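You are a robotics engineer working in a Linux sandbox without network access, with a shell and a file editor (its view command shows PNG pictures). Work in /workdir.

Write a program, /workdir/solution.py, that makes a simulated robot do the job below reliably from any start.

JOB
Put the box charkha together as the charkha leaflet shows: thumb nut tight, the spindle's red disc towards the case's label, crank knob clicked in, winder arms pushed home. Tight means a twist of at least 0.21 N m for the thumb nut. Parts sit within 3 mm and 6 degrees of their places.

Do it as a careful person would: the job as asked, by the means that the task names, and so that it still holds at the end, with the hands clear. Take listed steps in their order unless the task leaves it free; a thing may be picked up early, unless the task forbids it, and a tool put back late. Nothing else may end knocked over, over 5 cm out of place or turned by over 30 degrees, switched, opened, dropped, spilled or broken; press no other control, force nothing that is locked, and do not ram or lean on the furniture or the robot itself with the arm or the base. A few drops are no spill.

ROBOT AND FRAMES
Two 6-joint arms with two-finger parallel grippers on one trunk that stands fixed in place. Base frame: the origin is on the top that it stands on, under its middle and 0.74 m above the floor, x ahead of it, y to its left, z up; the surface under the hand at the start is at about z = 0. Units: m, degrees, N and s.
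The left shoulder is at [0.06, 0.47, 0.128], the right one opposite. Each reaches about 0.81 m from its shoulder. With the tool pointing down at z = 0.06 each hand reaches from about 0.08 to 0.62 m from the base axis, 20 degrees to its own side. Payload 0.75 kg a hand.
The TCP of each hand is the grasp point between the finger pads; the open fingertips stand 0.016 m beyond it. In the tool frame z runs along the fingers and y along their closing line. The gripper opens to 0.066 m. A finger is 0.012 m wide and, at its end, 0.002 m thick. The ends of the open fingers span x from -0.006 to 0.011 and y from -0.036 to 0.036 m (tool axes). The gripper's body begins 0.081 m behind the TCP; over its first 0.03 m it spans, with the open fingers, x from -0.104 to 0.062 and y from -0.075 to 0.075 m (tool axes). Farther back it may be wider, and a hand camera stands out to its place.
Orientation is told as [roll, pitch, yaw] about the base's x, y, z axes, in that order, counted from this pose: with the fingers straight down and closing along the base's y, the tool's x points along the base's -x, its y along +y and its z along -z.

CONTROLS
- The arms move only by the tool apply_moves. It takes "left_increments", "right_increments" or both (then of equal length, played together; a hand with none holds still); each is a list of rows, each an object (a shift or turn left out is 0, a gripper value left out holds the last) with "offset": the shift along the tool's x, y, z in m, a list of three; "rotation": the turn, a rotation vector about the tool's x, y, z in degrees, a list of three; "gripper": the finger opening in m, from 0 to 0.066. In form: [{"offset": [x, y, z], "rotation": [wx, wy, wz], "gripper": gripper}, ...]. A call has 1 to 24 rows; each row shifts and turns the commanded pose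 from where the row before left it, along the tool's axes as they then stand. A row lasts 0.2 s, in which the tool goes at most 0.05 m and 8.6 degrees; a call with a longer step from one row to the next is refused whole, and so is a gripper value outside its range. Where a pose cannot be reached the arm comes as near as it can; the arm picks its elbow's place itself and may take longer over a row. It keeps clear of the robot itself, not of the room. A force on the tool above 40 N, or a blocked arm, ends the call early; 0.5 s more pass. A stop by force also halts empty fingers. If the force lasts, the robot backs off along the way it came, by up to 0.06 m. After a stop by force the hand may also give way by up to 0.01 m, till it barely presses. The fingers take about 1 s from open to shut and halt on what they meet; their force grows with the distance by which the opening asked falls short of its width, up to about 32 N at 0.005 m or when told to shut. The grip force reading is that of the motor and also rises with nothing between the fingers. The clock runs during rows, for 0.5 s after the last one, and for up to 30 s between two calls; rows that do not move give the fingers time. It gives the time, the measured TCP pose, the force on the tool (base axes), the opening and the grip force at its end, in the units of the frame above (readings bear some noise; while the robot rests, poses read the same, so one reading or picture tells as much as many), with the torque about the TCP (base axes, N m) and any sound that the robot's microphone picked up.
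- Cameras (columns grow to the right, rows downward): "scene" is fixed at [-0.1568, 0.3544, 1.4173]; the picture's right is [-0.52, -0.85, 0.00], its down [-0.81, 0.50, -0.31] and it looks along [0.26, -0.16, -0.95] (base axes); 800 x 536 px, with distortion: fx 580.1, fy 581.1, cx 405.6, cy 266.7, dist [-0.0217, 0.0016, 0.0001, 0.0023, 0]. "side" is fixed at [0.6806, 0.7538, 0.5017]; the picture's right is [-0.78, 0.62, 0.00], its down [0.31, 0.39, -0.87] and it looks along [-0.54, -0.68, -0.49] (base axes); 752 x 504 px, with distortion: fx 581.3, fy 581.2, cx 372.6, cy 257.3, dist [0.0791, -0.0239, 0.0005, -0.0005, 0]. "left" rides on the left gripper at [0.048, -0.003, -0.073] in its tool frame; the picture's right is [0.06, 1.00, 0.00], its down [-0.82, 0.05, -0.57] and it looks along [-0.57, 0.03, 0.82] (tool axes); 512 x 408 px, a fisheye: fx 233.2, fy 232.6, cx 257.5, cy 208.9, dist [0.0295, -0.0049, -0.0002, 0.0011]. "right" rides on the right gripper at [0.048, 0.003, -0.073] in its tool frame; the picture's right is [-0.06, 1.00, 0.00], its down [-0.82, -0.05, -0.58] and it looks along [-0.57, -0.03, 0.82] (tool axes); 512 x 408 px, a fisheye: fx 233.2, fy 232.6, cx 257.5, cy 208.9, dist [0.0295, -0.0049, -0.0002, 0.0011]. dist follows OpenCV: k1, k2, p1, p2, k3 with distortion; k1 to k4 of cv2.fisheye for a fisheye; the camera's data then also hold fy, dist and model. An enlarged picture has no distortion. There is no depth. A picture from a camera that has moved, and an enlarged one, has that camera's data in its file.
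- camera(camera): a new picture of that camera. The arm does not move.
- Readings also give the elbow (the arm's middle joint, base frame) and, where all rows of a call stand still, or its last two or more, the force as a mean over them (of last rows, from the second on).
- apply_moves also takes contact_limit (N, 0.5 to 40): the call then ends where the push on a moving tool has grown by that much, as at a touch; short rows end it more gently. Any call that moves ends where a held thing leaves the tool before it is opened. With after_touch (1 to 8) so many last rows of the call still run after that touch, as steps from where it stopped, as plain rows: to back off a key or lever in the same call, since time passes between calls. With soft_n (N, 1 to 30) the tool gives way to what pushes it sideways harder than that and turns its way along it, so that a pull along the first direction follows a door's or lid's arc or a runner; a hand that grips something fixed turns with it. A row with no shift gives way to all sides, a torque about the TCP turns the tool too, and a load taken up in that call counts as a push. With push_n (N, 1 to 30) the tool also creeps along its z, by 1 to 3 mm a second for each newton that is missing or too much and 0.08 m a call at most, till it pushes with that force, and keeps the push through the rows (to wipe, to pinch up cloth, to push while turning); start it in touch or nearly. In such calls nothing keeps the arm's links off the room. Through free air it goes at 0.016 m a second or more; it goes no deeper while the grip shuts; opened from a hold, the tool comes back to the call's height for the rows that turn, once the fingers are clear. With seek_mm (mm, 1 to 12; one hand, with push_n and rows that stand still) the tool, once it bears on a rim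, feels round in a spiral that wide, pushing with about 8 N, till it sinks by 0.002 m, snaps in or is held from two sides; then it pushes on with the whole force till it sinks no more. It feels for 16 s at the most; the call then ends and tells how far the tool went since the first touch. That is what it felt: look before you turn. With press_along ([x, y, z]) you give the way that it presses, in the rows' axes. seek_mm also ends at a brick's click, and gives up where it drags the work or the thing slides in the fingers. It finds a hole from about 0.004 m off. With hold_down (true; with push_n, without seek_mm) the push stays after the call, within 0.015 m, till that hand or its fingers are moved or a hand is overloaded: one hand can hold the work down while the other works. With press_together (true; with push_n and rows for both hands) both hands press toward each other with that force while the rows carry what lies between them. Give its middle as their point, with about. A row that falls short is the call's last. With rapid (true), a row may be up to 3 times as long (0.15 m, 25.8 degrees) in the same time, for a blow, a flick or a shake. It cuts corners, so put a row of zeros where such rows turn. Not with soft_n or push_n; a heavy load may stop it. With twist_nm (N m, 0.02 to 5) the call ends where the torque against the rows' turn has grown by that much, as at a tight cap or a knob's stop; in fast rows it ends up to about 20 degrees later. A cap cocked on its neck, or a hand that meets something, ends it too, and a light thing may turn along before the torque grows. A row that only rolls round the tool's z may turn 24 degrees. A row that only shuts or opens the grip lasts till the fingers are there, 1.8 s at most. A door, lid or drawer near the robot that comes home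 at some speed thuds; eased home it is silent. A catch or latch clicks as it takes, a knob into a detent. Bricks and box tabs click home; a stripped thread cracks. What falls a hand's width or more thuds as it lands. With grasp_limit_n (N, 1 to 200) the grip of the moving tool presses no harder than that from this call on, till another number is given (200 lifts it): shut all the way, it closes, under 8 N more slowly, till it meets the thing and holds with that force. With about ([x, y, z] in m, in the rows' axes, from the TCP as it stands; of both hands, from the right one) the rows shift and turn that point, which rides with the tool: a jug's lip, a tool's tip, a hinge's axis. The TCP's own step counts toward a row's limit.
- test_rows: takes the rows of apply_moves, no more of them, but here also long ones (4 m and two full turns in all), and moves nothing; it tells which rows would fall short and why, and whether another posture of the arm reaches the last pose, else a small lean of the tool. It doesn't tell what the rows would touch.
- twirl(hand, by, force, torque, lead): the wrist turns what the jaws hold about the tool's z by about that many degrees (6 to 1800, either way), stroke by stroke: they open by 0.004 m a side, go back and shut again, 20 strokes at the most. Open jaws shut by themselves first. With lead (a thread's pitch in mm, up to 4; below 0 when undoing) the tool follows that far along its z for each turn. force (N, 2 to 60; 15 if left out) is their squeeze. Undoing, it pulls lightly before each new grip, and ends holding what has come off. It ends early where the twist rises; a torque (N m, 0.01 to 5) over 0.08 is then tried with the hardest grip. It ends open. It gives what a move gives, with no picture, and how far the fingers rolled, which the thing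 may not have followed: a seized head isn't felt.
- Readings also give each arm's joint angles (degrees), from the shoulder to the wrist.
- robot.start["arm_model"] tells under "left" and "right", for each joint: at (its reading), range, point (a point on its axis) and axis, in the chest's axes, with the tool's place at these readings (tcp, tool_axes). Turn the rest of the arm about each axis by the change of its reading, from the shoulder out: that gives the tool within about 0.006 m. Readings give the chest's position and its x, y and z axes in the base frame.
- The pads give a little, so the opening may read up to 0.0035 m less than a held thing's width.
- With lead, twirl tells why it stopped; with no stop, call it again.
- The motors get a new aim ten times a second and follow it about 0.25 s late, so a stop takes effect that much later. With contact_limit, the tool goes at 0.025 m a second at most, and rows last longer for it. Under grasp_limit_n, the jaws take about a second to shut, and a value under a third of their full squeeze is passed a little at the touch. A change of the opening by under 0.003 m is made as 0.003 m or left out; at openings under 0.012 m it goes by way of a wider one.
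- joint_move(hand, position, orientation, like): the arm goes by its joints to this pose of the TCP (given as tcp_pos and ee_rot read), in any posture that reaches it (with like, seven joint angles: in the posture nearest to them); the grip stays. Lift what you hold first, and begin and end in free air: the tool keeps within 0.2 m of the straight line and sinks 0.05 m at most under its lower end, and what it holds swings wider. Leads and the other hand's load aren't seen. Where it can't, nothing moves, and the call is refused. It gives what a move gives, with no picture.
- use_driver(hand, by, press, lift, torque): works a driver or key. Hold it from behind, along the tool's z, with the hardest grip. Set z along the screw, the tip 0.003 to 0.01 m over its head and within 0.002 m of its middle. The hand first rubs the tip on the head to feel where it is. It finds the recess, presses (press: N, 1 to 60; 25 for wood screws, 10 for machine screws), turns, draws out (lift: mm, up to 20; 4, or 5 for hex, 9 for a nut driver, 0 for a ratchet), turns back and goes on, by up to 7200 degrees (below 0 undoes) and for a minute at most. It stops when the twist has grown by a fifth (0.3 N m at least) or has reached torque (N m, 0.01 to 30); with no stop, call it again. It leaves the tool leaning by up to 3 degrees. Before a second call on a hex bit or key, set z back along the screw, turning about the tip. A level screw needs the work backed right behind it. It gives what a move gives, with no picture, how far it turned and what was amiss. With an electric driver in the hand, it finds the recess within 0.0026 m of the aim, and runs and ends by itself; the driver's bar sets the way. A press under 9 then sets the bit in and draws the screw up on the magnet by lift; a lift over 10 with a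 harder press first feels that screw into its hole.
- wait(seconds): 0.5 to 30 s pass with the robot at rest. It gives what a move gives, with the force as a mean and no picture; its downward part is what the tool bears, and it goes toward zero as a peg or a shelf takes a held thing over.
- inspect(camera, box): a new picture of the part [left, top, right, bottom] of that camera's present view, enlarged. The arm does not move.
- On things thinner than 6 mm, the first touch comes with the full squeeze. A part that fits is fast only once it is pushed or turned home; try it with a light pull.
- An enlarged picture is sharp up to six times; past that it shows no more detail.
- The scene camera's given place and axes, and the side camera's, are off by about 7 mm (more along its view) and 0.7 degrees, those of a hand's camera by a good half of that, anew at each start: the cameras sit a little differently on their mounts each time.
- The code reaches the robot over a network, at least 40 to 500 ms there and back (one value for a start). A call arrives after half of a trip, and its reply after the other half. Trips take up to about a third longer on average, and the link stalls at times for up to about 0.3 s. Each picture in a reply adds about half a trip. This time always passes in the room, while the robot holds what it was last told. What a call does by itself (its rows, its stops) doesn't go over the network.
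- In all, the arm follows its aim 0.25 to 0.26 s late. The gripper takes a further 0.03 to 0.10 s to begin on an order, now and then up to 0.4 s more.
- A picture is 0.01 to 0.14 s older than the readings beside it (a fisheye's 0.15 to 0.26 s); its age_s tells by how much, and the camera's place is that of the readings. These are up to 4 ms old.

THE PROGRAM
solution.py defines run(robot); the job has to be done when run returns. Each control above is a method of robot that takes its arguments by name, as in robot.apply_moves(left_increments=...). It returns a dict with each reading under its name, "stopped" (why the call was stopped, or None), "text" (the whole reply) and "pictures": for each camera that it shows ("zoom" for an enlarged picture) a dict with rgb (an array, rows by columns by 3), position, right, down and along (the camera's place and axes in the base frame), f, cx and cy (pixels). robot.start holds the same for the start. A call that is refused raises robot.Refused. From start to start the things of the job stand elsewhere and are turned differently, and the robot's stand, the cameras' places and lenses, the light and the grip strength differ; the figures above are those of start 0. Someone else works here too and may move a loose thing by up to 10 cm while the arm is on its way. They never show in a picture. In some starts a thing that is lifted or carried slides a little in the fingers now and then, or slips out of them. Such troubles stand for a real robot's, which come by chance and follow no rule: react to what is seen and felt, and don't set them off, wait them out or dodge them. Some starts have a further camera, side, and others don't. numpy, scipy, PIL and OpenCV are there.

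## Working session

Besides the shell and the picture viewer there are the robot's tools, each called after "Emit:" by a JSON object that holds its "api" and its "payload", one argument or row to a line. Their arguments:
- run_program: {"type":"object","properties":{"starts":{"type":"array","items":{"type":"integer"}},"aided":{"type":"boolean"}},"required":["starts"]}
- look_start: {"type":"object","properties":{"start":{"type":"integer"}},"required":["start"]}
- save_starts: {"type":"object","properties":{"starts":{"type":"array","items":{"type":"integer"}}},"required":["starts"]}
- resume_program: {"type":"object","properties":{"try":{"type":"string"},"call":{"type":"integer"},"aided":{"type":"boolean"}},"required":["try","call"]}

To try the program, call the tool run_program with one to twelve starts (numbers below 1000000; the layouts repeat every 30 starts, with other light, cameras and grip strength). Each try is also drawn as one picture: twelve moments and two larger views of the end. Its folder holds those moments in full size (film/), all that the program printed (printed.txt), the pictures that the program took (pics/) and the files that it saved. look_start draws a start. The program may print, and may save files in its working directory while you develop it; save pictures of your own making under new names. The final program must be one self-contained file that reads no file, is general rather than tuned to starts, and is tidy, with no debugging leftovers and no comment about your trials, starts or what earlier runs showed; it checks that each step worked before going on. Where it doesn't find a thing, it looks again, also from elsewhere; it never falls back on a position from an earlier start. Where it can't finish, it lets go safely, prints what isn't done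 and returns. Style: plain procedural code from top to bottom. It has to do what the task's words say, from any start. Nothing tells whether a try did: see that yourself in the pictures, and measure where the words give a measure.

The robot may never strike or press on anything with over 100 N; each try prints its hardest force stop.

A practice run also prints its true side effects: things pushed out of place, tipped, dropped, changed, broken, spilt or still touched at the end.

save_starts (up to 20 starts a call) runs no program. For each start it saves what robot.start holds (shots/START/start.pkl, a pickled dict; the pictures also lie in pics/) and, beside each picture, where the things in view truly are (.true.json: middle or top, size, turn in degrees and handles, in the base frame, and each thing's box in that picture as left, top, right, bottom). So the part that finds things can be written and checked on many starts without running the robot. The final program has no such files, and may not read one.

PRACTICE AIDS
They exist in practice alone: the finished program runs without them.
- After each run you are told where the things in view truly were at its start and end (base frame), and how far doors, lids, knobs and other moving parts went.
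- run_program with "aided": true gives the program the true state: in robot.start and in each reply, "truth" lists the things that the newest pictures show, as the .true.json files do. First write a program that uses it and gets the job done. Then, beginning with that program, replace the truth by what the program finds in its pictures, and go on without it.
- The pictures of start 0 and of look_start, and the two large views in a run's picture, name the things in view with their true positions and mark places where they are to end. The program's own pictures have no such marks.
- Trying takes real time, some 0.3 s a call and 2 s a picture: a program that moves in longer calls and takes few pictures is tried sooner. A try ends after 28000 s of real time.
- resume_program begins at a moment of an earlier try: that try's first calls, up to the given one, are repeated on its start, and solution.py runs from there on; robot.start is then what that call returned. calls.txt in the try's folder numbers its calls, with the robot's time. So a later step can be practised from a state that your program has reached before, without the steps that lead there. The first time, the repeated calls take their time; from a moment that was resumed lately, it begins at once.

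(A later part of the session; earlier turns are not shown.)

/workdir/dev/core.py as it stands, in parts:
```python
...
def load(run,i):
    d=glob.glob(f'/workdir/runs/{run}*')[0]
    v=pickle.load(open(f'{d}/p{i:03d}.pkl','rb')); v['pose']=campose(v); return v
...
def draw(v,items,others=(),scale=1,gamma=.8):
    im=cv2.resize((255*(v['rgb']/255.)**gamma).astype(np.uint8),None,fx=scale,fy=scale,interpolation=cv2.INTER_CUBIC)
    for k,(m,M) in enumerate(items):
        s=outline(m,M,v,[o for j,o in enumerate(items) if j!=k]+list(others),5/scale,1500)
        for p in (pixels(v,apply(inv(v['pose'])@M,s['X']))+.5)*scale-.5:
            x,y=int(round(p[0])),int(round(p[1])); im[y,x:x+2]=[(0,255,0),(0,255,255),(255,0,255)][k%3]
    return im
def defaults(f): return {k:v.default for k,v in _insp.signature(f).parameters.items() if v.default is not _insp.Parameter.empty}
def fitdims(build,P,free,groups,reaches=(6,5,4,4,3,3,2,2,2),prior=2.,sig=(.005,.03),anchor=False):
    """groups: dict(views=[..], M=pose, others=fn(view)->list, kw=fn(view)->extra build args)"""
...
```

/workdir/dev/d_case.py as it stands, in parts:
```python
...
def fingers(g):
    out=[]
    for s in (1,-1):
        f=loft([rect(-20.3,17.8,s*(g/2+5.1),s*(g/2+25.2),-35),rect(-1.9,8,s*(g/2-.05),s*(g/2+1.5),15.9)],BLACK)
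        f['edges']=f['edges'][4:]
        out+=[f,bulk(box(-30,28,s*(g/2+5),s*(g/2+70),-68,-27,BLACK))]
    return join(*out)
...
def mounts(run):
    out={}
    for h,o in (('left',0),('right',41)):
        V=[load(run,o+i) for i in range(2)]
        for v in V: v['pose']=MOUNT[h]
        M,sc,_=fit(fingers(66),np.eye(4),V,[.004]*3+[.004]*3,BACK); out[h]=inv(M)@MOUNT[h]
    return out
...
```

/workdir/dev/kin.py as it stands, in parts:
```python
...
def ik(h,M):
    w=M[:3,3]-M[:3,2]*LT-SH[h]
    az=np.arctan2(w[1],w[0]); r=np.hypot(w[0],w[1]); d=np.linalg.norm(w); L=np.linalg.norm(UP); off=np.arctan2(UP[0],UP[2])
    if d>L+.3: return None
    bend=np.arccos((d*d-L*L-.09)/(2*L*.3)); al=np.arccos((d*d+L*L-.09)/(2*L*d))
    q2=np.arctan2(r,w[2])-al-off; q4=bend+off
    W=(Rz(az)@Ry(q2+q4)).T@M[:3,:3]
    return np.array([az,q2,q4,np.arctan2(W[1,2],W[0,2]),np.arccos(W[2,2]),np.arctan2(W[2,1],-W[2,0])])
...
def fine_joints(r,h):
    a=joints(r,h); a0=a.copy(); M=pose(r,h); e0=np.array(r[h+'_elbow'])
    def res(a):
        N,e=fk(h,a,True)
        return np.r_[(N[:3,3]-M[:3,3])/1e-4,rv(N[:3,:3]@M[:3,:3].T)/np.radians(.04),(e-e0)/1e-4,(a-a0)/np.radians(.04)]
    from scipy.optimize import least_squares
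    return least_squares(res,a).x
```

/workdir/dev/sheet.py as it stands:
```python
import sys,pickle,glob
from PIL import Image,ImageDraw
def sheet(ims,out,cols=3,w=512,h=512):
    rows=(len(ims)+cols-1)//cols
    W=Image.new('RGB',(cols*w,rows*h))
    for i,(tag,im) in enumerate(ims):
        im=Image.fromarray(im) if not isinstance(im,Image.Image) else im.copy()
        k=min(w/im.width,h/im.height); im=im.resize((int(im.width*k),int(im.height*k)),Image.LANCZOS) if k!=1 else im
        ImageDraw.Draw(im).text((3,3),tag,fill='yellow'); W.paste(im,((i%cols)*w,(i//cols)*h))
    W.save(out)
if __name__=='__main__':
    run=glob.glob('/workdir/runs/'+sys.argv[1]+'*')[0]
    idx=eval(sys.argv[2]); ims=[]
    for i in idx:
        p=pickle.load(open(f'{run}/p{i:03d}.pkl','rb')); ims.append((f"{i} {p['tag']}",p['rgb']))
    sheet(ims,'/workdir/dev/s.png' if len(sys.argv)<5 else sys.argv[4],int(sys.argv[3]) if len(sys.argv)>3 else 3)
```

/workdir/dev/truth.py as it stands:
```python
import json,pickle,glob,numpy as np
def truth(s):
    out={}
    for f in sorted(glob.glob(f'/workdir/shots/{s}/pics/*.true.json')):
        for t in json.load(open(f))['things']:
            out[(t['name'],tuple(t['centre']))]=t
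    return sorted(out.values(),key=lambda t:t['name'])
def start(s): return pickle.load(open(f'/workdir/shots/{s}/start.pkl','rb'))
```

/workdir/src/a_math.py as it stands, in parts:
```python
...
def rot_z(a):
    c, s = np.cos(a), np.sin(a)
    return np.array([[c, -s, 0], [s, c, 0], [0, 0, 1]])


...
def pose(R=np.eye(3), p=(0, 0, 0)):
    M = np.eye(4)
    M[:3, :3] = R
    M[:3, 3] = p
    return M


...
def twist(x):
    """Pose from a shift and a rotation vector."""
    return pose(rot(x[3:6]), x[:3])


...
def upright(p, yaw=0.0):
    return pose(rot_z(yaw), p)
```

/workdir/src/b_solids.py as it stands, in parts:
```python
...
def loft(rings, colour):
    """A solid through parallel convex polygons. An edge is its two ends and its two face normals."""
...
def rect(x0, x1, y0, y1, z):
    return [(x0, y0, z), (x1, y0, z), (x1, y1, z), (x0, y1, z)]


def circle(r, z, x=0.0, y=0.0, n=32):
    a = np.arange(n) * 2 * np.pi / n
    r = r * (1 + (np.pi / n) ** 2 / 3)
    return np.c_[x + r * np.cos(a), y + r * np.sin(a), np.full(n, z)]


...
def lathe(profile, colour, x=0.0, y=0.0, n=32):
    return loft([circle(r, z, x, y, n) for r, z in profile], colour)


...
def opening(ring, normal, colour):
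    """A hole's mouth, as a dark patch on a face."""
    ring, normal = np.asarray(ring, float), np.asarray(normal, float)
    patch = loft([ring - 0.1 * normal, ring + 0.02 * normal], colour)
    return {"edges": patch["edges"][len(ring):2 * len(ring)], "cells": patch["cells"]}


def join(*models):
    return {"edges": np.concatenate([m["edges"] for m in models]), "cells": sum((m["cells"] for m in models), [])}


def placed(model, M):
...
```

Emit:
{"api": "run_program", "payload": {
  "starts": [7,19,22]
}}

```text
start 7: the program ran to its end; ended at 347 s after 263 calls; force stops 0; side effects: none; picture: runs/008_start7/film.png
truly, at the start (base frame, m): brass bush middle [0.333, -0.242, 0.006], turned 48.0 degrees; brass bush middle [0.465, -0.026, 0.006], turned -18.0 degrees; large wheel middle [0.093, -0.268, 0.016], turned 164.0 degrees; small wheel middle [0.504, -0.317, 0.02], turned 152.0 degrees; spindle holder middle [0.402, 0.204, 0.023], turned 11.0 degrees; spindle middle [0.423, 0.063, 0.021], turned -158.0 degrees; winder hub middle [0.481, 0.391, 0.021], turned 8.0 degrees; winder arm middle [0.095, 0.164, 0.02], turned -133.0 degrees; winder arm middle [0.105, 0.269, 0.02], turned -134.0 degrees; winder arm middle [0.281, 0.384, 0.02], turned -20.0 degrees; winder arm middle [0.114, 0.002, 0.02], turned 129.0 degrees; crank knob middle [0.438, -0.138, 0.009], turned 0.0 degrees; thumb nut middle [0.37, -0.055, 0.009], turned 141.0 degrees; spindle rest middle [0.431, 0.045, 0.013], turned -68.0 degrees; charkha case middle [0.25, 0.03, 0.043], turned -90.0 degrees; charkha leaflet middle [0.592, 0.055, 0.133], turned -89.0 degrees
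truly, at the end (base frame, m): brass bush middle [0.333, -0.242, 0.006], turned 48.0 degrees; brass bush middle [0.465, -0.026, 0.006], turned -18.0 degrees; large wheel middle [0.093, -0.268, 0.016], turned 164.0 degrees; small wheel middle [0.504, -0.317, 0.02], turned 152.0 degrees; spindle holder middle [0.402, 0.204, 0.023], turned 11.0 degrees; spindle middle [0.423, 0.063, 0.021], turned -158.0 degrees; winder hub middle [0.481, 0.391, 0.021], turned 8.0 degrees; winder arm middle [0.095, 0.164, 0.02], turned -133.0 degrees; winder arm middle [0.105, 0.269, 0.02], turned -134.0 degrees; winder arm middle [0.281, 0.384, 0.02], turned -20.0 degrees; winder arm middle [0.114, 0.002, 0.02], turned 129.0 degrees; crank knob middle [0.438, -0.138, 0.009], turned 0.0 degrees; thumb nut middle [0.37, -0.055, 0.009], turned 141.0 degrees; charkha leaflet middle [0.592, 0.055, 0.133], turned -89.0 degrees; dobby lag middle [0.285, -0.422, 0.009], turned 0.0 degrees; spindle rest middle [0.431, 0.045, 0.013], turned -68.0 degrees
t_force: [0.8, 0.3, -1.9]
left_ft_torque: [-0.01, -0.03, -0.02]
left_grip_width: 0.0661
left_gripper_force: 0.0
left_joint angles: [46.8, -19.6, 0.0, 132.0, -0.1, 69.3, 16.7]
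left_elbow: [0.0291, 0.5031, 0.4312]
right_tcp_pos: [0.2494, -0.3506, 0.2464]
right_ee_rot: [-0.6, 0.6, 0.0]
right_contact_force: [-0.5, 0.3, 0.3]
right_ft_torque: [0.03, -0.02, 0.02]
right_grip_width: 0.0661
right_gripper_force: 0.1
right_joint angles: [32.4, -24.9, 0.0, 110.9, -0.1, 94.9, 32.4]
right_elbow: [-0.0007, -0.5089, 0.425]
left joints allow a turn about the tool's z of: [190.0, -150.0]
chest position: [-0.0001, 0.0, 0.1281]
chest axes: [[1.0, 0.0, 0.0], [0.0, 1.0, 0.0], [0.0, 0.0, 1.0]]
time_s: 342.1
left_tcp_pos: [0.1848, 0.0884, 0.1425]
left_ee_rot: [0.3, -1.3, 103.1]
left_contact_force: [-0.8, 2.0, -0.7]
left_ft_torque: [-0.01, 0.04, -0.01]
left_grip_width: 0.0661
left_gripper_force: 0.0
left_joint angles: [71.8, 10.7, 0.0, 92.7, 0.2, 77.9, 174.9]
left_elbow: [0.096, 0.3611, 0.4121]
left hand out of reach, approached as far as the arm can: row 18 (row 18: joint 6 at its end (1 is at the shoulder); short by 0.004 m and 4.0 degrees)
right_tcp_pos: [0.2494, -0.3507, 0.2464]
right_ee_rot: [-0.6, 0.6, 0.0]
right_contact_force: [0.3, -0.1, -1.3]
right_ft_torque: [0.01, -0.02, -0.02]
right_grip_width: 0.0661
right_gripper_force: 0.1
right_joint angles: [32.4, -24.9, 0.0, 110.9, -0.1, 94.9, 32.4]
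right_elbow: [-0.0007, -0.5089, 0.425]
left joints allow a turn about the tool's z of: [350.0, 0.0]
chest position: [-0.0001, 0.0, 0.1281]
chest axes: [[1.0, 0.0, 0.0], [0.0, 1.0, 0.0], [0.0, 0.0, 1.0]]
time_s: 347.1
left_tcp_pos: [0.449, 0.1416, 0.248]
left_ee_rot: [0.1, 1.3, -30.1]
left_contact_force: [-2.9, 2.1, -1.3]
left_ft_torque: [-0.01, -0.01, 0.01]
left_grip_width: 0.0661
left_gripper_force: 0.0
left_joint angles: [40.1, 43.7, 0.0, 17.7, 0.1, 120.0, 10.1]
left_elbow: [0.2511, 0.309, 0.3039]
left hand out of reach, approached as far as the arm can: row 6 (row 6: the arm is stretched; short by 0.011 m and 0.0 degrees)
right_tcp_pos: [0.2494, -0.3506, 0.2464]
right_ee_rot: [-0.6, 0.6, 0.0]
right_contact_force: [-0.4, 0.2, 0.0]
right_ft_torque: [-0.01, -0.01, -0.04]
right_grip_width: 0.0661
right_gripper_force: 0.0
right_joint angles: [32.4, -24.9, 0.0, 110.9, -0.1, 94.9, 32.4]
right_elbow: [-0.0007, -0.5089, 0.425]
left joints allow a turn about the tool's z of: [180.0, -160.0]
chest position: [-0.0001, 0.0, 0.1281]
chest axes: [[1.0, 0.0, 0.0], [0.0, 1.0, 0.0], [0.0, 0.0, 1.0]]

start 19: the program ran to its end; ended at 388 s after 263 calls; force stops 0; side effects: none; picture: runs/008_start19/film.png
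truly, at the start (base frame, m): brass bush middle [0.156, 0.067, 0.006], turned 5.0 degrees; brass bush middle [0.557, -0.274, 0.006], turned -142.0 degrees; large wheel middle [0.227, -0.232, 0.016], turned 164.0 degrees; small wheel middle [0.44, -0.216, 0.02], turned -86.0 degrees; spindle holder middle [0.455, 0.231, 0.023], turned -64.0 degrees; spindle middle [0.462, 0.094, 0.021], turned -163.0 degrees; winder hub middle [0.472, 0.37, 0.021], turned 146.0 degrees; winder arm middle [0.203, 0.4, 0.02], turned 25.0 degrees; winder arm middle [0.299, 0.362, 0.02], turned -107.0 degrees; winder arm middle [0.123, 0.224, 0.02], turned -138.0 degrees; winder arm middle [0.357, 0.349, 0.02], turned 89.0 degrees; crank knob middle [0.401, -0.125, 0.009], turned -155.0 degrees; thumb nut middle [0.451, -0.113, 0.009], turned -146.0 degrees; knob block middle [0.49, -0.045, 0.01], turned -90.0 degrees; charkha case middle [0.3, 0.08, 0.043], turned -90.0 degrees; spindle rest middle [0.469, 0.075, 0.013], turned -73.0 degrees
truly, at the end (base frame, m): brass bush middle [0.156, 0.067, 0.006], turned 5.0 degrees; brass bush middle [0.557, -0.274, 0.006], turned -142.0 degrees; large wheel middle [0.227, -0.232, 0.016], turned 164.0 degrees; small wheel middle [0.44, -0.216, 0.02], turned -86.0 degrees; spindle holder middle [0.455, 0.231, 0.023], turned -64.0 degrees; spindle middle [0.462, 0.094, 0.021], turned -163.0 degrees; winder hub middle [0.472, 0.37, 0.021], turned 146.0 degrees; winder arm middle [0.203, 0.4, 0.02], turned 25.0 degrees; winder arm middle [0.299, 0.362, 0.02], turned -107.0 degrees; winder arm middle [0.123, 0.224, 0.02], turned -138.0 degrees; winder arm middle [0.357, 0.349, 0.02], turned 89.0 degrees; crank knob middle [0.401, -0.125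, 0.009], turned -155.0 degrees; thumb nut middle [0.451, -0.113, 0.009], turned -146.0 degrees; dobby lag middle [0.335, -0.372, 0.009], turned 0.0 degrees; spindle rest middle [0.469, 0.075, 0.013], turned -73.0 degrees; charkha leaflet middle [0.645, 0.073, 0.133], turned -90.0 degrees
7, -30.1]
left_contact_force: [0.3, 0.1, -0.7]
left_ft_torque: [-0.04, 0.01, 0.01]
left_grip_width: 0.0661
left_gripper_force: 0.0
left_joint angles: [46.9, -19.0, 0.0, 132.7, 0.1, 68.0, 16.7]
left_elbow: [0.0321, 0.4999, 0.431]
right_tcp_pos: [0.2496, -0.3506, 0.2464]
right_ee_rot: [-0.4, 0.6, 0.0]
right_contact_force: [0.1, -0.3, -0.1]
right_ft_torque: [0.02, 0.0, 0.01]
right_grip_width: 0.0661
right_gripper_force: 0.0
right_joint angles: [32.2, -25.0, 0.0, 111.0, 0.1, 94.7, 32.1]
right_elbow: [-0.0019, -0.509, 0.4251]
left joints allow a turn about the tool's z of: [190.0, -150.0]
chest position: [-0.0001, -0.0, 0.128]
chest axes: [[1.0, 0.0, 0.0], [0.0, 1.0, 0.0], [0.0, 0.0, 1.0]]
time_s: 382.6
left_tcp_pos: [0.1851, 0.088, 0.1418]
left_ee_rot: [0.3, -1.3, 103.3]
left_contact_force: [-0.7, 3.0, -0.4]
left_ft_torque: [0.01, -0.01, -0.04]
left_grip_width: 0.0661
left_gripper_force: 0.0
left_joint angles: [71.8, 10.8, 0.0, 92.7, 0.2, 77.7, 175.0]
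left_elbow: [0.096, 0.361, 0.412]
left hand out of reach, approached as far as the arm can: row 18 (row 18: joint 6 at its end (1 is at the shoulder); short by 0.004 m and 4.0 degrees)
right_tcp_pos: [0.2496, -0.3506, 0.2464]
right_ee_rot: [-0.4, 0.6, 0.0]
right_contact_force: [0.0, 0.1, -0.2]
right_ft_torque: [-0.01, -0.02, 0.01]
right_grip_width: 0.0661
right_gripper_force: 0.0
right_joint angles: [32.2, -25.0, 0.0, 111.0, 0.1, 94.7, 32.1]
right_elbow: [-0.0019, -0.509, 0.4251]
left joints allow a turn about the tool's z of: [350.0, 0.0]
chest position: [-0.0001, -0.0, 0.128]
chest axes: [[1.0, 0.0, 0.0], [0.0, 1.0, 0.0], [0.0, 0.0, 1.0]]
time_s: 387.9
left_tcp_pos: [0.4486, 0.1402, 0.25]
left_ee_rot: [0.1, 0.9, -30.1]
left_contact_force: [-1.8, 0.7, 0.5]
left_ft_torque: [-0.03, 0.02, 0.03]
left_grip_width: 0.0661
left_gripper_force: 0.2
left_joint angles: [40.3, 44.8, 0.0, 15.0, 0.1, 121.1, 10.2]
left_elbow: [0.254, 0.306, 0.299]
left hand out of reach, approached as far as the arm can: row 6 (row 6: the arm is stretched; short by 0.01 m and 0.0 degrees)
right_tcp_pos: [0.2496, -0.3506, 0.2464]
right_ee_rot: [-0.4, 0.6, 0.0]
right_contact_force: [0.4, 0.6, 0.7]
right_ft_torque: [0.01, 0.02, 0.03]
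right_grip_width: 0.0661
right_gripper_force: 0.0
right_joint angles: [32.2, -25.0, 0.0, 111.0, 0.1, 94.7, 32.1]
right_elbow: [-0.0019, -0.509, 0.4251]
left joints allow a turn about the tool's z of: [180.0, -160.0]
chest position: [-0.0001, -0.0, 0.128]
chest axes: [[1.0, 0.0, 0.0], [0.0, 1.0, 0.0], [0.0, 0.0, 1.0]]

start 22: the program ran to its end; ended at 352 s after 263 calls; force stops 0; side effects: none; picture: runs/008_start22/film.png
truly, at the start (base frame, m): brass bush middle [0.354, -0.235, 0.006], turned 110.0 degrees; brass bush middle [0.438, -0.025, 0.006], turned -127.0 degrees; large wheel middle [0.117, -0.301, 0.016], turned 136.0 degrees; small wheel middle [0.282, -0.281, 0.02], turned 177.0 degrees; spindle holder middle [0.409, 0.193, 0.023], turned -152.0 degrees; spindle middle [0.402, 0.066, 0.021], turned 157.0 degrees; winder hub middle [0.551, 0.306, 0.021], turned 23.0 degrees; winder arm middle [0.13, 0.353, 0.02], turned -139.0 degrees; winder arm middle [0.234, 0.459, 0.02], turned -93.0 degrees; winder arm middle [0.086, 0.147, 0.02], turned -163.0 degrees; winder arm middle [0.371, 0.455, 0.02], turned -85.0 degrees; crank knob middle [0.428, -0.047, 0.009], turned 97.0 degrees; thumb nut middle [0.37, -0.095, 0.009], turned -11.0 degrees; knob block middle [0.434, -0.094, 0.01], turned -97.0 degrees; spindle rest middle [0.395, 0.047, 0.013], turned -113.0 degrees; charkha case middle [0.25, 0.03, 0.043], turned -90.0 degrees
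truly, at the end (base frame, m): brass bush middle [0.354, -0.235, 0.006], turned 110.0 degrees; brass bush middle [0.438, -0.025, 0.006], turned -127.0 degrees; large wheel middle [0.117, -0.301, 0.016], turned 136.0 degrees; small wheel middle [0.282, -0.281, 0.02], turned 177.0 degrees; spindle holder middle [0.409, 0.193, 0.023], turned -152.0 degrees; spindle middle [0.402, 0.066, 0.021], turned 157.0 degrees; winder hub middle [0.551, 0.306, 0.021], turned 23.0 degrees; winder arm middle [0.13, 0.353, 0.02], turned -139.0 degrees; winder arm middle [0.234, 0.459, 0.02], turned -93.0 degrees; winder arm middle [0.086, 0.147, 0.02], turned -163.0 degrees; winder arm middle [0.371, 0.455, 0.02], turned -85.0 degrees; crank knob middle [0.428, -0.047, 0.009], turned 97.0 degrees; thumb nut middle [0.37, -0.095, 0.009], turned -11.0 degrees; charkha leaflet middle [0.588, 0.016, 0.133], turned -91.0 degrees; dobby lag middle [0.285, -0.422, 0.009], turned 0.0 degrees; spindle rest middle [0.395, 0.047, 0.013], turned -113.0 degrees
-30.0]
left_contact_force: [-0.5, 0.3, -1.1]
left_ft_torque: [0.02, 0.01, 0.05]
left_grip_width: 0.0659
left_gripper_force: 0.0
left_joint angles: [46.8, -18.9, 0.0, 132.3, -0.1, 68.6, 16.8]
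left_elbow: [0.0319, 0.4999, 0.4311]
right_tcp_pos: [0.2495, -0.3508, 0.2461]
right_ee_rot: [-0.4, 0.7, 0.1]
right_contact_force: [0.3, 0.4, 0.7]
right_ft_torque: [-0.04, 0.03, -0.01]
right_grip_width: 0.0659
right_gripper_force: 0.0
right_joint angles: [32.1, -24.9, 0.0, 111.0, 0.1, 94.8, 32.0]
right_elbow: [-0.001, -0.509, 0.4249]
left joints allow a turn about the tool's z of: [190.0, -150.0]
chest position: [0.0, 0.0001, 0.1278]
chest axes: [[1.0, 0.0, 0.0], [0.0, 1.0, 0.0], [0.0, 0.0, 1.0]]
time_s: 347.3
left_tcp_pos: [0.1852, 0.0883, 0.1425]
left_ee_rot: [0.2, -1.5, 103.2]
left_contact_force: [-0.6, 3.5, -1.1]
left_ft_torque: [-0.02, -0.02, -0.03]
left_grip_width: 0.0659
left_gripper_force: 0.0
left_joint angles: [71.8, 10.9, 0.0, 92.5, 0.1, 78.1, 175.0]
left_elbow: [0.0958, 0.3611, 0.4108]
left hand out of reach, approached as far as the arm can: row 18 (row 18: joint 6 at its end (1 is at the shoulder); short by 0.004 m and 4.0 degrees)
right_tcp_pos: [0.2495, -0.3508, 0.2461]
right_ee_rot: [-0.4, 0.7, 0.1]
right_contact_force: [-0.6, 0.6, -0.2]
right_ft_torque: [0.0, 0.03, -0.02]
right_grip_width: 0.0659
right_gripper_force: 0.2
right_joint angles: [32.1, -24.9, 0.0, 111.0, 0.1, 94.8, 32.0]
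right_elbow: [-0.001, -0.509, 0.4249]
left joints allow a turn about the tool's z of: [350.0, 0.0]
chest position: [0.0, 0.0001, 0.1278]
chest axes: [[1.0, 0.0, 0.0], [0.0, 1.0, 0.0], [0.0, 0.0, 1.0]]
time_s: 352.2
left_tcp_pos: [0.45, 0.143, 0.2453]
left_ee_rot: [0.3, 1.9, -29.8]
left_contact_force: [-0.3, 0.2, -0.1]
left_ft_torque: [0.04, 0.01, 0.07]
left_grip_width: 0.0659
left_gripper_force: 0.0
left_joint angles: [40.0, 45.0, 0.0, 15.7, 0.1, 121.3, 10.2]
left_elbow: [0.255, 0.3068, 0.298]
left hand out of reach, approached as far as the arm can: row 6 (row 6: the arm is stretched; short by 0.011 m and 0.0 degrees)
right_tcp_pos: [0.2495, -0.3508, 0.2461]
right_ee_rot: [-0.4, 0.7, 0.1]
right_contact_force: [-0.2, 0.5, -0.8]
right_ft_torque: [0.0, -0.01, 0.0]
right_grip_width: 0.0659
right_gripper_force: 0.1
right_joint angles: [32.1, -24.9, 0.0, 111.0, 0.1, 94.8, 32.0]
right_elbow: [-0.001, -0.509, 0.4249]
left joints allow a turn about the tool's z of: [180.0, -160.0]
chest position: [0.0, 0.0001, 0.1278]
chest axes: [[1.0, 0.0, 0.0], [0.0, 1.0, 0.0], [0.0, 0.0, 1.0]]
```

```bash
cd /workdir/dev; grep -v -E "^(right|chest)|elbow|grip|torque" ../runs/008_start7/printed.txt | sed -n 7,48p; cat > fr2.py <<'E'
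from core import *
np.set_printoptions(precision=2,suppress=True,linewidth=220)
h='left'
for s in (7,19):
  L=pickle.load(open(f'/workdir/runs/008_start{s}/log.pkl','rb'))
  for j in range(6):
    X=np.array([np.degrees(kin.ik(h,c[h])-kin.fine_joints(r,h)) for t,r,c in L if t==f'ramp{j}'])
    print(s,j,(X[:,j]*100).round().astype(int))
  print('creep',np.array([np.degrees(kin.ik(h,c[h])-kin.fine_joints(r,h)) for t,r,c in L if t=='creep']))
  for t,r,c in L:
    if t[:4]=='dith' and s==7: print('%5s'%t,np.degrees(kin.ik(h,c[h])).round(),np.degrees(kin.ik(h,c[h])-kin.fine_joints(r,h)),r['left_contact_force'])
E
python3 fr2.py
```

```text
time_s: 328.4
left_tcp_pos: [0.2206, 0.3012, 0.0192]
left_ee_rot: [-0.1, 0.3, -29.6]
left_contact_force: [1.1, -0.4, 4.7]
left_joint angles: [46.3, -6.8, 0.0, 142.3, 0.2, 44.8, 16.4]
left joints allow a turn about the tool's z of: [190.0, -160.0]
stopped in row 8 (left hand): the force on the tool changed by as much as was asked; the commanded pose now lies on the row's line, as far along as the tool got
time_s: 330.0
left_tcp_pos: [0.2206, 0.3013, 0.0193]
left_ee_rot: [0.0, 0.3, -29.6]
left_contact_force: [0.6, -1.3, 0.0]
left_mean force: [1.14, -1.36, 1.05]
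left_joint angles: [46.3, -6.8, 0.0, 142.3, 0.2, 44.8, 16.5]
time_s: 330.9
left_tcp_pos: [0.2165, 0.3059, 0.0347]
left_ee_rot: [0.5, 1.5, -29.7]
left_contact_force: [0.2, -0.2, -1.7]
left_joint angles: [46.3, -9.6, 0.0, 141.3, 0.0, 49.9, 16.6]
left joints allow a turn about the tool's z of: [190.0, -160.0]
time_s: 333.6
left_tcp_pos: [0.2206, 0.3011, 0.0234]
left_ee_rot: [0.1, 0.3, -29.9]
left_contact_force: [0.6, -0.5, 0.7]
left_mean force: [0.1, 0.32, 0.53]
left_joint angles: [46.4, -7.5, 0.0, 141.9, 0.0, 46.0, 16.6]
left joints allow a turn about the tool's z of: [190.0, -160.0]
time_s: 335.2
left_tcp_pos: [0.2205, 0.3013, 0.0229]
left_ee_rot: [0.1, 0.4, -29.9]
left_contact_force: [0.3, -0.5, 0.8]
left_mean force: [0.27, 0.01, 1.19]
left_joint angles: [46.5, -7.4, 0.0, 141.9, 0.0, 45.9, 16.6]
time_s: 336.6
left_tcp_pos: [0.2157, 0.3049, 0.1166]
left_ee_rot: [0.6, 1.6, -30.1]
left_contact_force: [0.8, 0.3, -1.9]
left_joint angles: [46.8, -19.6, 0.0, 132.0, -0.1, 69.3, 16.7]
left joints allow a turn about the tool's z of: [190.0, -150.0]
time_s: 342.1
left_tcp_pos: [0.1848, 0.0884, 0.1425]
left_ee_rot: [0.3, -1.3, 103.1]
left_contact_force: [-0.8, 2.0, -0.7]
7 0 [ -5   4  13  23  28  32  34  36  36  24  14   3  -6 -16 -26 -35 -42 -38 -47 -10 -21  -5 -15 -24 -33 -23 -12   0  10  20  29  28  33]
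7 1 [-110  -95  -74  -54  -35  -14  -39  -27  -42  -62  -83 -102 -123 -136 -155 -161 -164 -183 -164 -159 -173 -177 -167 -169 -151 -123  -99  -79  -59  -50  -29  -31  -46]
7 2 [-39 -23 -28 -17   2   1   4  -8   7 -15 -35 -53 -72 -68 -75 -60 -70 -75 -85 -87 -99 -99 -91 -88 -99 -74 -51 -35 -15  -9 -25 -19 -32]
7 3 [  9  18  -1   9  21  31  11  21  31  21  11  -2 -12 -22  -5 -15 -23 -35  17  -1 -11   1  -1 -11 -21 -11  -1  10  20  30  39  22  32]
7 4 [-25 -14  -5   6  16  26  38  -5   5  -4 -17 -26 -37 -47 -21 -32 -41 -13 -22 -23 -33  15   6  -3  -7   4  22  34 -12  -3   7  15  27]
7 5 [-18   3   4  23  33  53  33  24  14  -6 -26 -16 -36 -36 -26 -46 -36 -26 -26 -41 -36 -31 -51 -71 -77 -57 -37 -17  10  32  21  42  46]
creep [[ 0.01 -0.72 -0.56 -0.17 -0.03  0.42]
 [ 0.01 -0.72 -0.56 -0.17 -0.03  0.42]
 [ 0.01 -0.71 -0.58 -0.17 -0.03  0.42]
 [ 0.02 -0.71 -0.61 -0.17  0.01  0.42]]
 dith [-37. -23. 128.   0.  75. -61.] [ 0.05 -0.22 -0.43  0.1  -0.1   0.11] [-0.4, 0.3, 0.0]
dithw [-37. -23. 128.   0.  75. -61.] [ 0.06 -0.21 -0.42  0.08 -0.11  0.07] [0.5, 0.1, 0.8]
 dith [-67.   2.  95.  -0.  83. -26.] [ 0.01 -0.86 -0.58  0.02 -0.02  0.05] [0.6, 0.5, -0.9]
dithw [-67.   2.  95.  -0.  83. -26.] [ 0.01 -0.86 -0.53 -0.   -0.02  0.06] [0.3, 0.5, -0.7]
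 dith [-69.  37.  42.  -0. 101. -43.] [-0.02 -1.84 -0.07 -0.01 -0.28 -0.05] [0.1, -0.7, -0.7]
dithw [-69.  37.  42.  -0. 101. -43.] [-0.02 -1.76 -0.1  -0.05 -0.25 -0.05] [0.2, -0.9, -0.2]
 dith [-53. -19. 123.   0.  76. -18.] [-0.14 -0.61 -0.55  0.11  0.18 -0.21] [0.8, -1.1, 0.4]
dithw [-53. -19. 123.   0.  76. -18.] [-0.14 -0.6  -0.55  0.1   0.19 -0.21] [-0.1, -0.4, -0.9]
 dith [-72.   3. 101.  -0.  76. -13.] [-0.29 -0.86 -0.51  0.08  0.18 -0.23] [0.9, -1.5, 0.4]
dithw [-72.   3. 101.  -0.  76. -13.] [-0.27 -0.82 -0.53  0.14 -0.07 -0.23] [0.1, 0.7, -0.1]
 dith [-60.  19.  75.  -0.  86. -88.] [ 0.02 -0.98 -0.57  0.17 -0.34 -0.1 ] [-1.6, 1.5, -0.5]
dithw [-60.  19.  75.  -0.  86. -88.] [ 0.01 -1.06 -0.42  0.18 -0.38 -0.11] [-1.9, 1.8, 0.7]
 dith [-40.  -2. 103.  -0.  79.  16.] [ 0.06 -0.97 -0.58 -0.    0.05  0.06] [-0.4, -0.3, -0.1]
dithw [-40.  -2. 103.  -0.  79.  16.] [ 0.06 -0.89 -0.63  0.01  0.12  0.06] [1.3, -0.6, -1.0]
 dith [-48. -34. 132.  -0.  83.  28.] [-0.12 -0.22 -0.43  0.03 -0.01  0.15] [0.3, -0.7, 0.3]
dithw [-48. -34. 132.  -0.  83.  28.] [-0.09 -0.23 -0.44  0.02  0.    0.17] [0.9, 0.2, 0.5]
 dith [-45. -12. 113.   0.  79. -65.] [-0.06 -0.48 -0.5   0.18  0.08 -0.21] [-0.3, -0.8, 0.6]
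dithw [-45. -12. 113.   0.  79. -65.] [-0.06 -0.48 -0.5   0.18  0.08 -0.21] [-0.4, -0.2, -0.1]
 dith [-72.  -7. 110.  -0.  77.  11.] [-0.26 -0.62 -0.56  0.2  -0.13 -0.24] [-0.2, 0.9, -0.4]
dithw [-72.  -7. 110.  -0.  77.  11.] [-0.26 -0.63 -0.49  0.2  -0.15 -0.24] [-0.4, 0.8, -0.5]
 dith [-41. -16. 117.   0.  79.  18.] [ 0.3  -0.78 -0.22  0.03 -0.08  0.19] [-0.3, 0.4, 0.2]
dithw [-41. -16. 117.   0.  79.  18.] [ 0.32 -0.78 -0.19 -0.01 -0.1   0.21] [0.1, 0.1, 0.2]
 dith [-52.   7.  93.  -0.  81. -52.] [ 0.02 -1.02 -0.32  0.2  -0.23 -0.02] [-0.4, 0.5, -0.5]
dithw [-52.   7.  93.  -0.  81. -52.] [ 0.02 -1.02 -0.31  0.19 -0.22 -0.02] [-0.1, -0.2, 0.3]
 dith [-58. -25. 124.  -0.  82. -63.] [ 0.03 -0.48 -0.45 -0.04  0.03  0.03] [-0.2, 0.6, -0.1]
dithw [-58. -25. 124.  -0.  82. -63.] [ 0.03 -0.48 -0.45 -0.04  0.03  0.03] [-0.8, 0.2, -1.1]
 dith [-57. -22. 127.   0.  75.  23.] [ 0.32 -0.4  -0.28 -0.1  -0.26  0.16] [-0.2, -0.3, -0.6]
dithw [-57. -22. 127.   0.  75.  23.] [ 0.31 -0.4  -0.28 -0.1  -0.28  0.16] [-0.3, -0.5, -0.4]
 dith [-35. -11. 109.   0.  82.  -2.] [-0.22 -0.64 -0.66 -0.02 -0.05 -0.29] [0.2, 0.9, -0.5]
dithw [-35. -11. 109.   0.  82.  -2.] [-0.2  -0.63 -0.63 -0.01 -0.02 -0.28] [-1.5, -0.2, -0.5]
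 dith [-74.  34.  49.   0.  97. -71.] [ 0.01 -1.31 -0.28  0.33 -0.24  0.05] [0.3, -0.6, -0.2]
dithw [-74.  34.  49.   0.  97. -71.] [ 0.   -1.31 -0.27  0.34 -0.22  0.05] [1.1, -0.6, -0.4]
19 0 [ -8   1  12  24  34  41  38  48  43  33  20  10   0 -14 -24 -26 -35 -39 -23 -31 -39 -38 -31 -31 -35 -23 -13  -1   9  18  28  37  47]
19 1 [ -67  -48  -27   -7  -40  -32  -43  -41  -21  -41  -61  -82 -102 -123 -142 -146 -165 -133 -145 -164 -167 -176 -169 -167 -145 -125 -103  -84  -64  -44  -30  -28   -9]
19 2 [-47 -29 -13   6 -35 -13 -12 -10   0 -27 -42 -62 -77 -87 -76 -68 -63 -78 -65 -81 -74 -80 -80 -94 -79 -57 -38 -19 -26 -15   4 -17  -2]
19 3 [ 13  20   2   9  20  29   9  19  29  19   9  -1 -11 -21   1  -9 -19 -29  -4 -14 -23 -32 -13 -23 -31 -21  -8   2  10  20  30   7  17]
19 4 [-18  -7   3  13  23  33   3  -3  15   5  -5 -15 -24  -1 -10 -20 -25 -13 -18 -27  19 -21 -31 -32 -39 -30 -21  -3  -4   6  18  25 -24]
19 5 [ -8  10  30  10  30  31  21  41  40  20   0 -19 -20 -40 -28 -28 -49 -64  -8 -28 -48 -47 -28 -36 -41 -11   9  10  30  50  44  44  51]
creep [[ 0.03 -0.77 -0.4  -0.04 -0.15  0.32]
 [ 0.02 -0.77 -0.39 -0.   -0.15  0.31]
 [ 0.01 -0.77 -0.39 -0.01 -0.14  0.3 ]
 [ 0.02 -0.78 -0.35 -0.   -0.17  0.3 ]]
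```

```bash
cd /workdir/dev; cat > d_parts.py <<'E'
from d_case import *
def grid(v,box=None,k=2,step=20):
    im=cv2.resize((255*(v['rgb']/255.)**.7).astype(np.uint8),None,fx=k,fy=k,interpolation=cv2.INTER_CUBIC); return im
OFF={'left':(np.radians([-0.66,-0.64,-0.57,1.8,0.91,-2.55]),np.r_[np.array([-.6,-1.53,-6.54])*1e-3,np.radians([.23,.66,.01])]),
     'right':(np.radians([-1.08,0.28,-0.94,3.32,4.17,0.72]),np.r_[np.array([8.47,-5.48,-3.69])*1e-3,np.radians([.3,.17,.2])])}
MT=mounts('007_start0')
def cal(run,i):
    v=load(run,i); h=v['cam']; a=kin.fine_joints(v['read'],h)
    v['tool']=twist(OFF[h][1])@kin.fk(h,a+OFF[h][0]); v['pose']=v['tool']@MT[h]; return v
def onplane(v,u,z):
    d=v['pose'][:3,:3]@[(u[0]-v['cx'])/v['f'],(u[1]-v['cy'])/v['f'],1]; o=v['pose'][:3,3]; return o+d*(z*MM-o[2])/d[2]
def X(ring): return np.asarray(ring,float)
def hub(b=25,z0=20,z1=42,rb=15,sw=6.5,s0=24.5,s1=37.5):
    so=opening([(b,-sw,s0),(b,sw,s0),(b,sw,s1),(b,-sw,s1)],(1,0,0),(15,10,10))
    return join(box(-b,b,-b,b,z0,z1,ROSE),lathe([(rb,0),(rb,z0)],ROSE),*[placed(so,pose(rot_z(k*np.pi/2))) for k in range(4)])
def arm(L=44,w=6,c=2,cl=4,px=38,r0=4,r1=3.2,z1=24,r2=5,z2=34,r3=3,top=39):
    ring=lambda x,h:[(x,-h,w-h),(x,h,w-h),(x,h,w+h),(x,-h,w+h)]
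    return join(loft([ring(-L,w-c),ring(-L+cl,w),ring(L,w)],BEECH),lathe([(r0,2*w),(r1,z1),(r2,z2),(r3,top)],BEECH,px,0,16))
def holder(x0=-38,x1=38,w=29,t=10,hx=20,hr=3.6,px=-26,pw=12,y0=17,y1=25,nz=34,nw=2.5,vz=40,vw=7,top=46):
    out=[box(x0,x1,-w,w,0,t,BEECH),opening(circle(hr,t,hx,0,16),(0,0,1),HOLE)]
    for s in (1,-1):
        out.append(box(px-pw,px+pw,s*y0,s*y1,t,nz,BEECH))
        for k in (1,-1): out.append(loft([rect(px+k*a,px+k*pw,s*y0,s*y1,z) for a,z in ((nw,nz),(nw,vz),(vw,top))],BEECH))
    return join(*out)
def bush(r=9,h=12,c=.7,hr=3.4): return join(lathe([(r-c,0),(r,c),(r,h-c),(r-c,h)],BRASS),opening(circle(hr,h,n=16),(0,0,1),HOLE))
def nut(r=13.7,z0=7,h=17,rb=8,hr=3): return join(lathe([(r,z0),(r,h)],ALU),lathe([(rb,0),(rb,z0)],ALU),opening(circle(hr,h,n=16),(0,0,1),(45,50,50)))
def large(r=64,z0=0,z1=12,rb=15,h=32,hr=3.4,kx=42,kr=3): return join(lathe([(r,z0),(r,z1)],BEECH,n=64),lathe([(rb,z1),(rb,h)],BEECH),opening(circle(hr,h,n=16),(0,0,1),HOLE),opening(circle(kr,z1,kx,0,16),(0,0,1),HOLE))
def small(r=44,z0=14,z1=24,rb=15,h=40,hr=3.4,rl=20): return join(lathe([(r,z0),(r,z1)],BEECH,n=64),lathe([(rb,z1),(rb,h)],BEECH),lathe([(rl,0),(rl,z0)],BEECH),opening(circle(hr,h,n=16),(0,0,1),HOLE))
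def knob(pr=2.9,pc=1,pz=2,z0=11,r0=8,z1=13,r1=7,z2=18,r2=9,z3=31,r3=8.3,z4=38,r4=5,h=41):
    return join(lathe([(pr-pc,0),(pr,pz),(pr,z0)],STEEL,n=16),lathe([(r0,z0),(r0,z1),(r1,z2),(r2,z3),(r3,z4),(r4,h)],RED,n=24))
def spindle(L=62,r=2,d0=8,d1=10,dr=11,w0=-37,w1=-5,wr=7,gr=5):
    m=(w0+w1)/2
    return join(lathe([(r,-L),(r,L-3),(r/2,L)],STEEL,n=12),lathe([(dr,d0),(dr,d1)],RED),lathe([(wr,w0),(wr,m-4),(gr,m),(wr,m+4),(wr,w1)],BLACK,n=24))
def rest(L=32,w=18,t=8,x0=19,x1=27,y0=2.5,y1=11,h=25):
    return join(box(-L,L,-w,w,0,t,TEAK),*[box(s*x0,s*x1,k*y0,k*y1,t,h,TEAK) for s in (1,-1) for k in (1,-1)])
def block(L=30,w=20,h=20,hr=3.5): return join(box(-L,L,-w,w,0,h,TEAK),opening(circle(hr,h,n=16),(0,0,1),HOLE))
E
cat > t.py <<'E'
from d_parts import *
from truth import truth
for t in truth(0): print({k:v for k,v in t.items() if k!='box'})
np.set_printoptions(precision=1,suppress=True)
v=cal('006_start0',13)
o=np.array([512,512])*0+np.array([1024,512])
P=lambda x,y,z: onplane(v,(x-1024,y-512),z)*1e3
for n,a in dict(c1=(1187,622,10),c2=(1119,822,10),hole=(1206,747,10),p1=(1383,689,46),p2=(1370,722,46),p3=(1472,726,46),p4=(1459,758,46),q1=(1306,886,46),q2=(1295,916,46),q3=(1387,915,46),q4=(1376,946,46)).items(): print(n,P(*a))
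E
python3 t.py
```

```text
{'name': 'brass bush', 'centre': [0.081, 0.063, 0.006], 'size': [0.018, 0.018, 0.012], 'yaw': -117.0, 'tilt': 0, 'foot_top_z': [0.0, 0.012]}
{'name': 'brass bush', 'centre': [0.381, -0.194, 0.006], 'size': [0.018, 0.018, 0.012], 'yaw': 129.0, 'tilt': 0, 'foot_top_z': [0.0, 0.012]}
{'name': 'charkha case', 'centre': [0.25, 0.03, 0.043], 'size': [0.38, 0.16, 0.086], 'yaw': -90.0, 'tilt': 0, 'foot_top_z': [0.0, 0.086]}
{'name': 'crank knob', 'centre': [0.462, -0.016, 0.009], 'size': [0.018, 0.018, 0.041], 'yaw': 44.0, 'tilt': 86, 'foot_top_z': [-0.003, 0.02]}
{'name': 'knob block', 'centre': [0.44, -0.095, 0.01], 'size': [0.06, 0.04, 0.02], 'yaw': -90.0, 'tilt': 0, 'foot_top_z': [0.0, 0.02]}
{'name': 'large wheel', 'centre': [0.254, -0.268, 0.016], 'size': [0.128, 0.128, 0.032], 'yaw': 6.0, 'tilt': 0, 'foot_top_z': [0.0, 0.032]}
{'name': 'small wheel', 'centre': [0.446, -0.325, 0.02], 'size': [0.088, 0.088, 0.04], 'yaw': 142.0, 'tilt': 0, 'foot_top_z': [0.0, 0.04]}
{'name': 'spindle', 'centre': [0.391, 0.043, 0.021], 'size': [0.022, 0.124, 0.022], 'yaw': 169.0, 'tilt': 15, 'foot_top_z': [0.008, 0.035]}
{'name': 'spindle holder', 'centre': [0.421, 0.226, 0.023], 'size': [0.076, 0.058, 0.046], 'yaw': 133.0, 'tilt': 0, 'foot_top_z': [0.0, 0.046]}
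{'name': 'spindle rest', 'centre': [0.388, 0.023, 0.013], 'size': [0.064, 0.036, 0.025], 'yaw': -101.0, 'tilt': 0, 'foot_top_z': [0.0, 0.025]}
{'name': 'thumb nut', 'centre': [0.097, -0.091, 0.009], 'size': [0.028, 0.028, 0.017], 'yaw': -148.0, 'tilt': 0, 'foot_top_z': [0.0, 0.017]}
{'name': 'winder arm', 'centre': [0.139, 0.067, 0.02], 'size': [0.088, 0.012, 0.039], 'yaw': -82.0, 'tilt': 0, 'foot_top_z': [0.0, 0.039]}
{'name': 'winder arm', 'centre': [0.204, 0.334, 0.02], 'size': [0.088, 0.012, 0.039], 'yaw': 121.0, 'tilt': 0, 'foot_top_z': [0.0, 0.039]}
{'name': 'winder arm', 'centre': [0.035, 0.332, 0.02], 'size': [0.088, 0.012, 0.039], 'yaw': -136.0, 'tilt': 0, 'foot_top_z': [0.0, 0.039]}
{'name': 'winder arm', 'centre': [0.033, 0.109, 0.02], 'size': [0.088, 0.012, 0.039], 'yaw': 73.0, 'tilt': 0, 'foot_top_z': [0.0, 0.039]}
{'name': 'winder hub', 'centre': [0.407, 0.388, 0.021], 'size': [0.05, 0.05, 0.042], 'yaw': 135.0, 'tilt': 0, 'foot_top_z': [0.0, 0.042]}
c1 [416.3 271.7  10. ]
c2 [374.4 232.7  10. ]
hole [406.1 240.7  10. ]
p1 [450.6 233.9  46. ]
p2 [445.1 228.6  46. ]
p3 [466.1 217.7  46. ]
p4 [460.7 212.4  46. ]
q1 [415.7 200.3  46. ]
q2 [410.2 194.8  46. ]
q3 [430.6 185.2  46. ]
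q4 [425.  179.1  46. ]
```

```bash
cd /workdir/dev; cat > t.py <<'E'
from d_parts import *
import sys
R='006_start0'
def G(idx,M,m,sig=(.004,.004,.003,.02,.02,.08),oth=()):
    out=[]
    for i in idx:
        v=cal(R,i); o=[(fingers(66),v['tool']),*oth]
        N,q,_=fit(m,M,[v],sig,o); N,q,_=fit(m,N,[v],np.array(sig)/2,o); print(i,round(q,2),end=' ')
        out.append(dict(views=[v],M=N,others=lambda v,o=o:o))
    return out
ims=[]
def go(f,idx,M,fixed,oth=(),**kw):
    P=defaults(f); g=G(idx,M,f(**P),oth=oth,**kw); print(f.__name__)
    P=fitdims(f,P,[k for k in P if k not in fixed],g,(16,14,12,10,8,8,6,6,4,4,3,3,2,2),sig=(.003,.01),anchor=True)
    for a in g: ims.append((f.__name__,draw(a['views'][0],[(f(**P),a['M'])],a['others'](0))))
U=lambda x,y,a: upright([x,y,0],a*DEG)
go(hub,[1,3,5],U(.407,.388,135),['b','z1'])
go(arm,[7,9],U(.204,.334,121),['L','top'])
go(holder,[11,13],U(.421,.226,133),['x0','x1','w','top'])
go(bush,[39],U(.381,-.194,0),['r','h'])
go(nut,[41],U(.097,-.091,0),['h','r'])
go(large,[35],U(.254,-.268,6),['r','h'])
go(small,[37],U(.446,-.325,6),['r','h'])
sheet(ims,'s.png',4,500,500)
E
python3 t.py
```

```text
1 0.84 3 0.78 5 1.0 hub
z0=19.78(0.04) rb=14.08(0.07) sw=6.32(0.03) s0=25.35(0.07) s1=37.43(0.05)
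inliers [0.94 0.88 1.  ]
7 0.75 9 0.81 arm
w=6.08(0.02) c=1.89(0.22) cl=4.15(0.38) px=36.85(0.14) r0=4.46(0.14) r1=2.79(0.13) z1=24.02(0.67) r2=4.83(0.07) z2=35.99(0.22) r3=3.19(0.14)
inliers [0.92 0.71]
11 0.38 13 0.45 holder
t=11.62(0.07) hx=21.99(0.09) hr=3.59(0.07) px=-25.61(0.13) pw=10.92(0.05) y0=20.93(0.04) y1=28.80(0.04) nz=34.28(0.36) nw=1.86(0.10) vz=39.86(0.38) vw=5.94(0.13)
inliers [0.86 0.76]
39 0.64 bush
c=0.36(0.04) hr=3.32(0.07)
inliers [0.74]
41 0.59 nut
z0=6.99(0.96) rb=8.00(1.00) hr=3.13(0.05)
inliers [0.54]
35 0.51 large
z0=1.37(0.28) z1=11.44(0.27) rb=14.27(0.19) hr=3.63(0.51) kx=42.00(1.00) kr=3.00(1.00)
inliers [0.86]
37 0.53 small
z0=16.07(0.11) z1=24.58(0.08) rb=14.80(0.10) hr=3.42(0.29) rl=20.00(1.00)
inliers [0.76]
```

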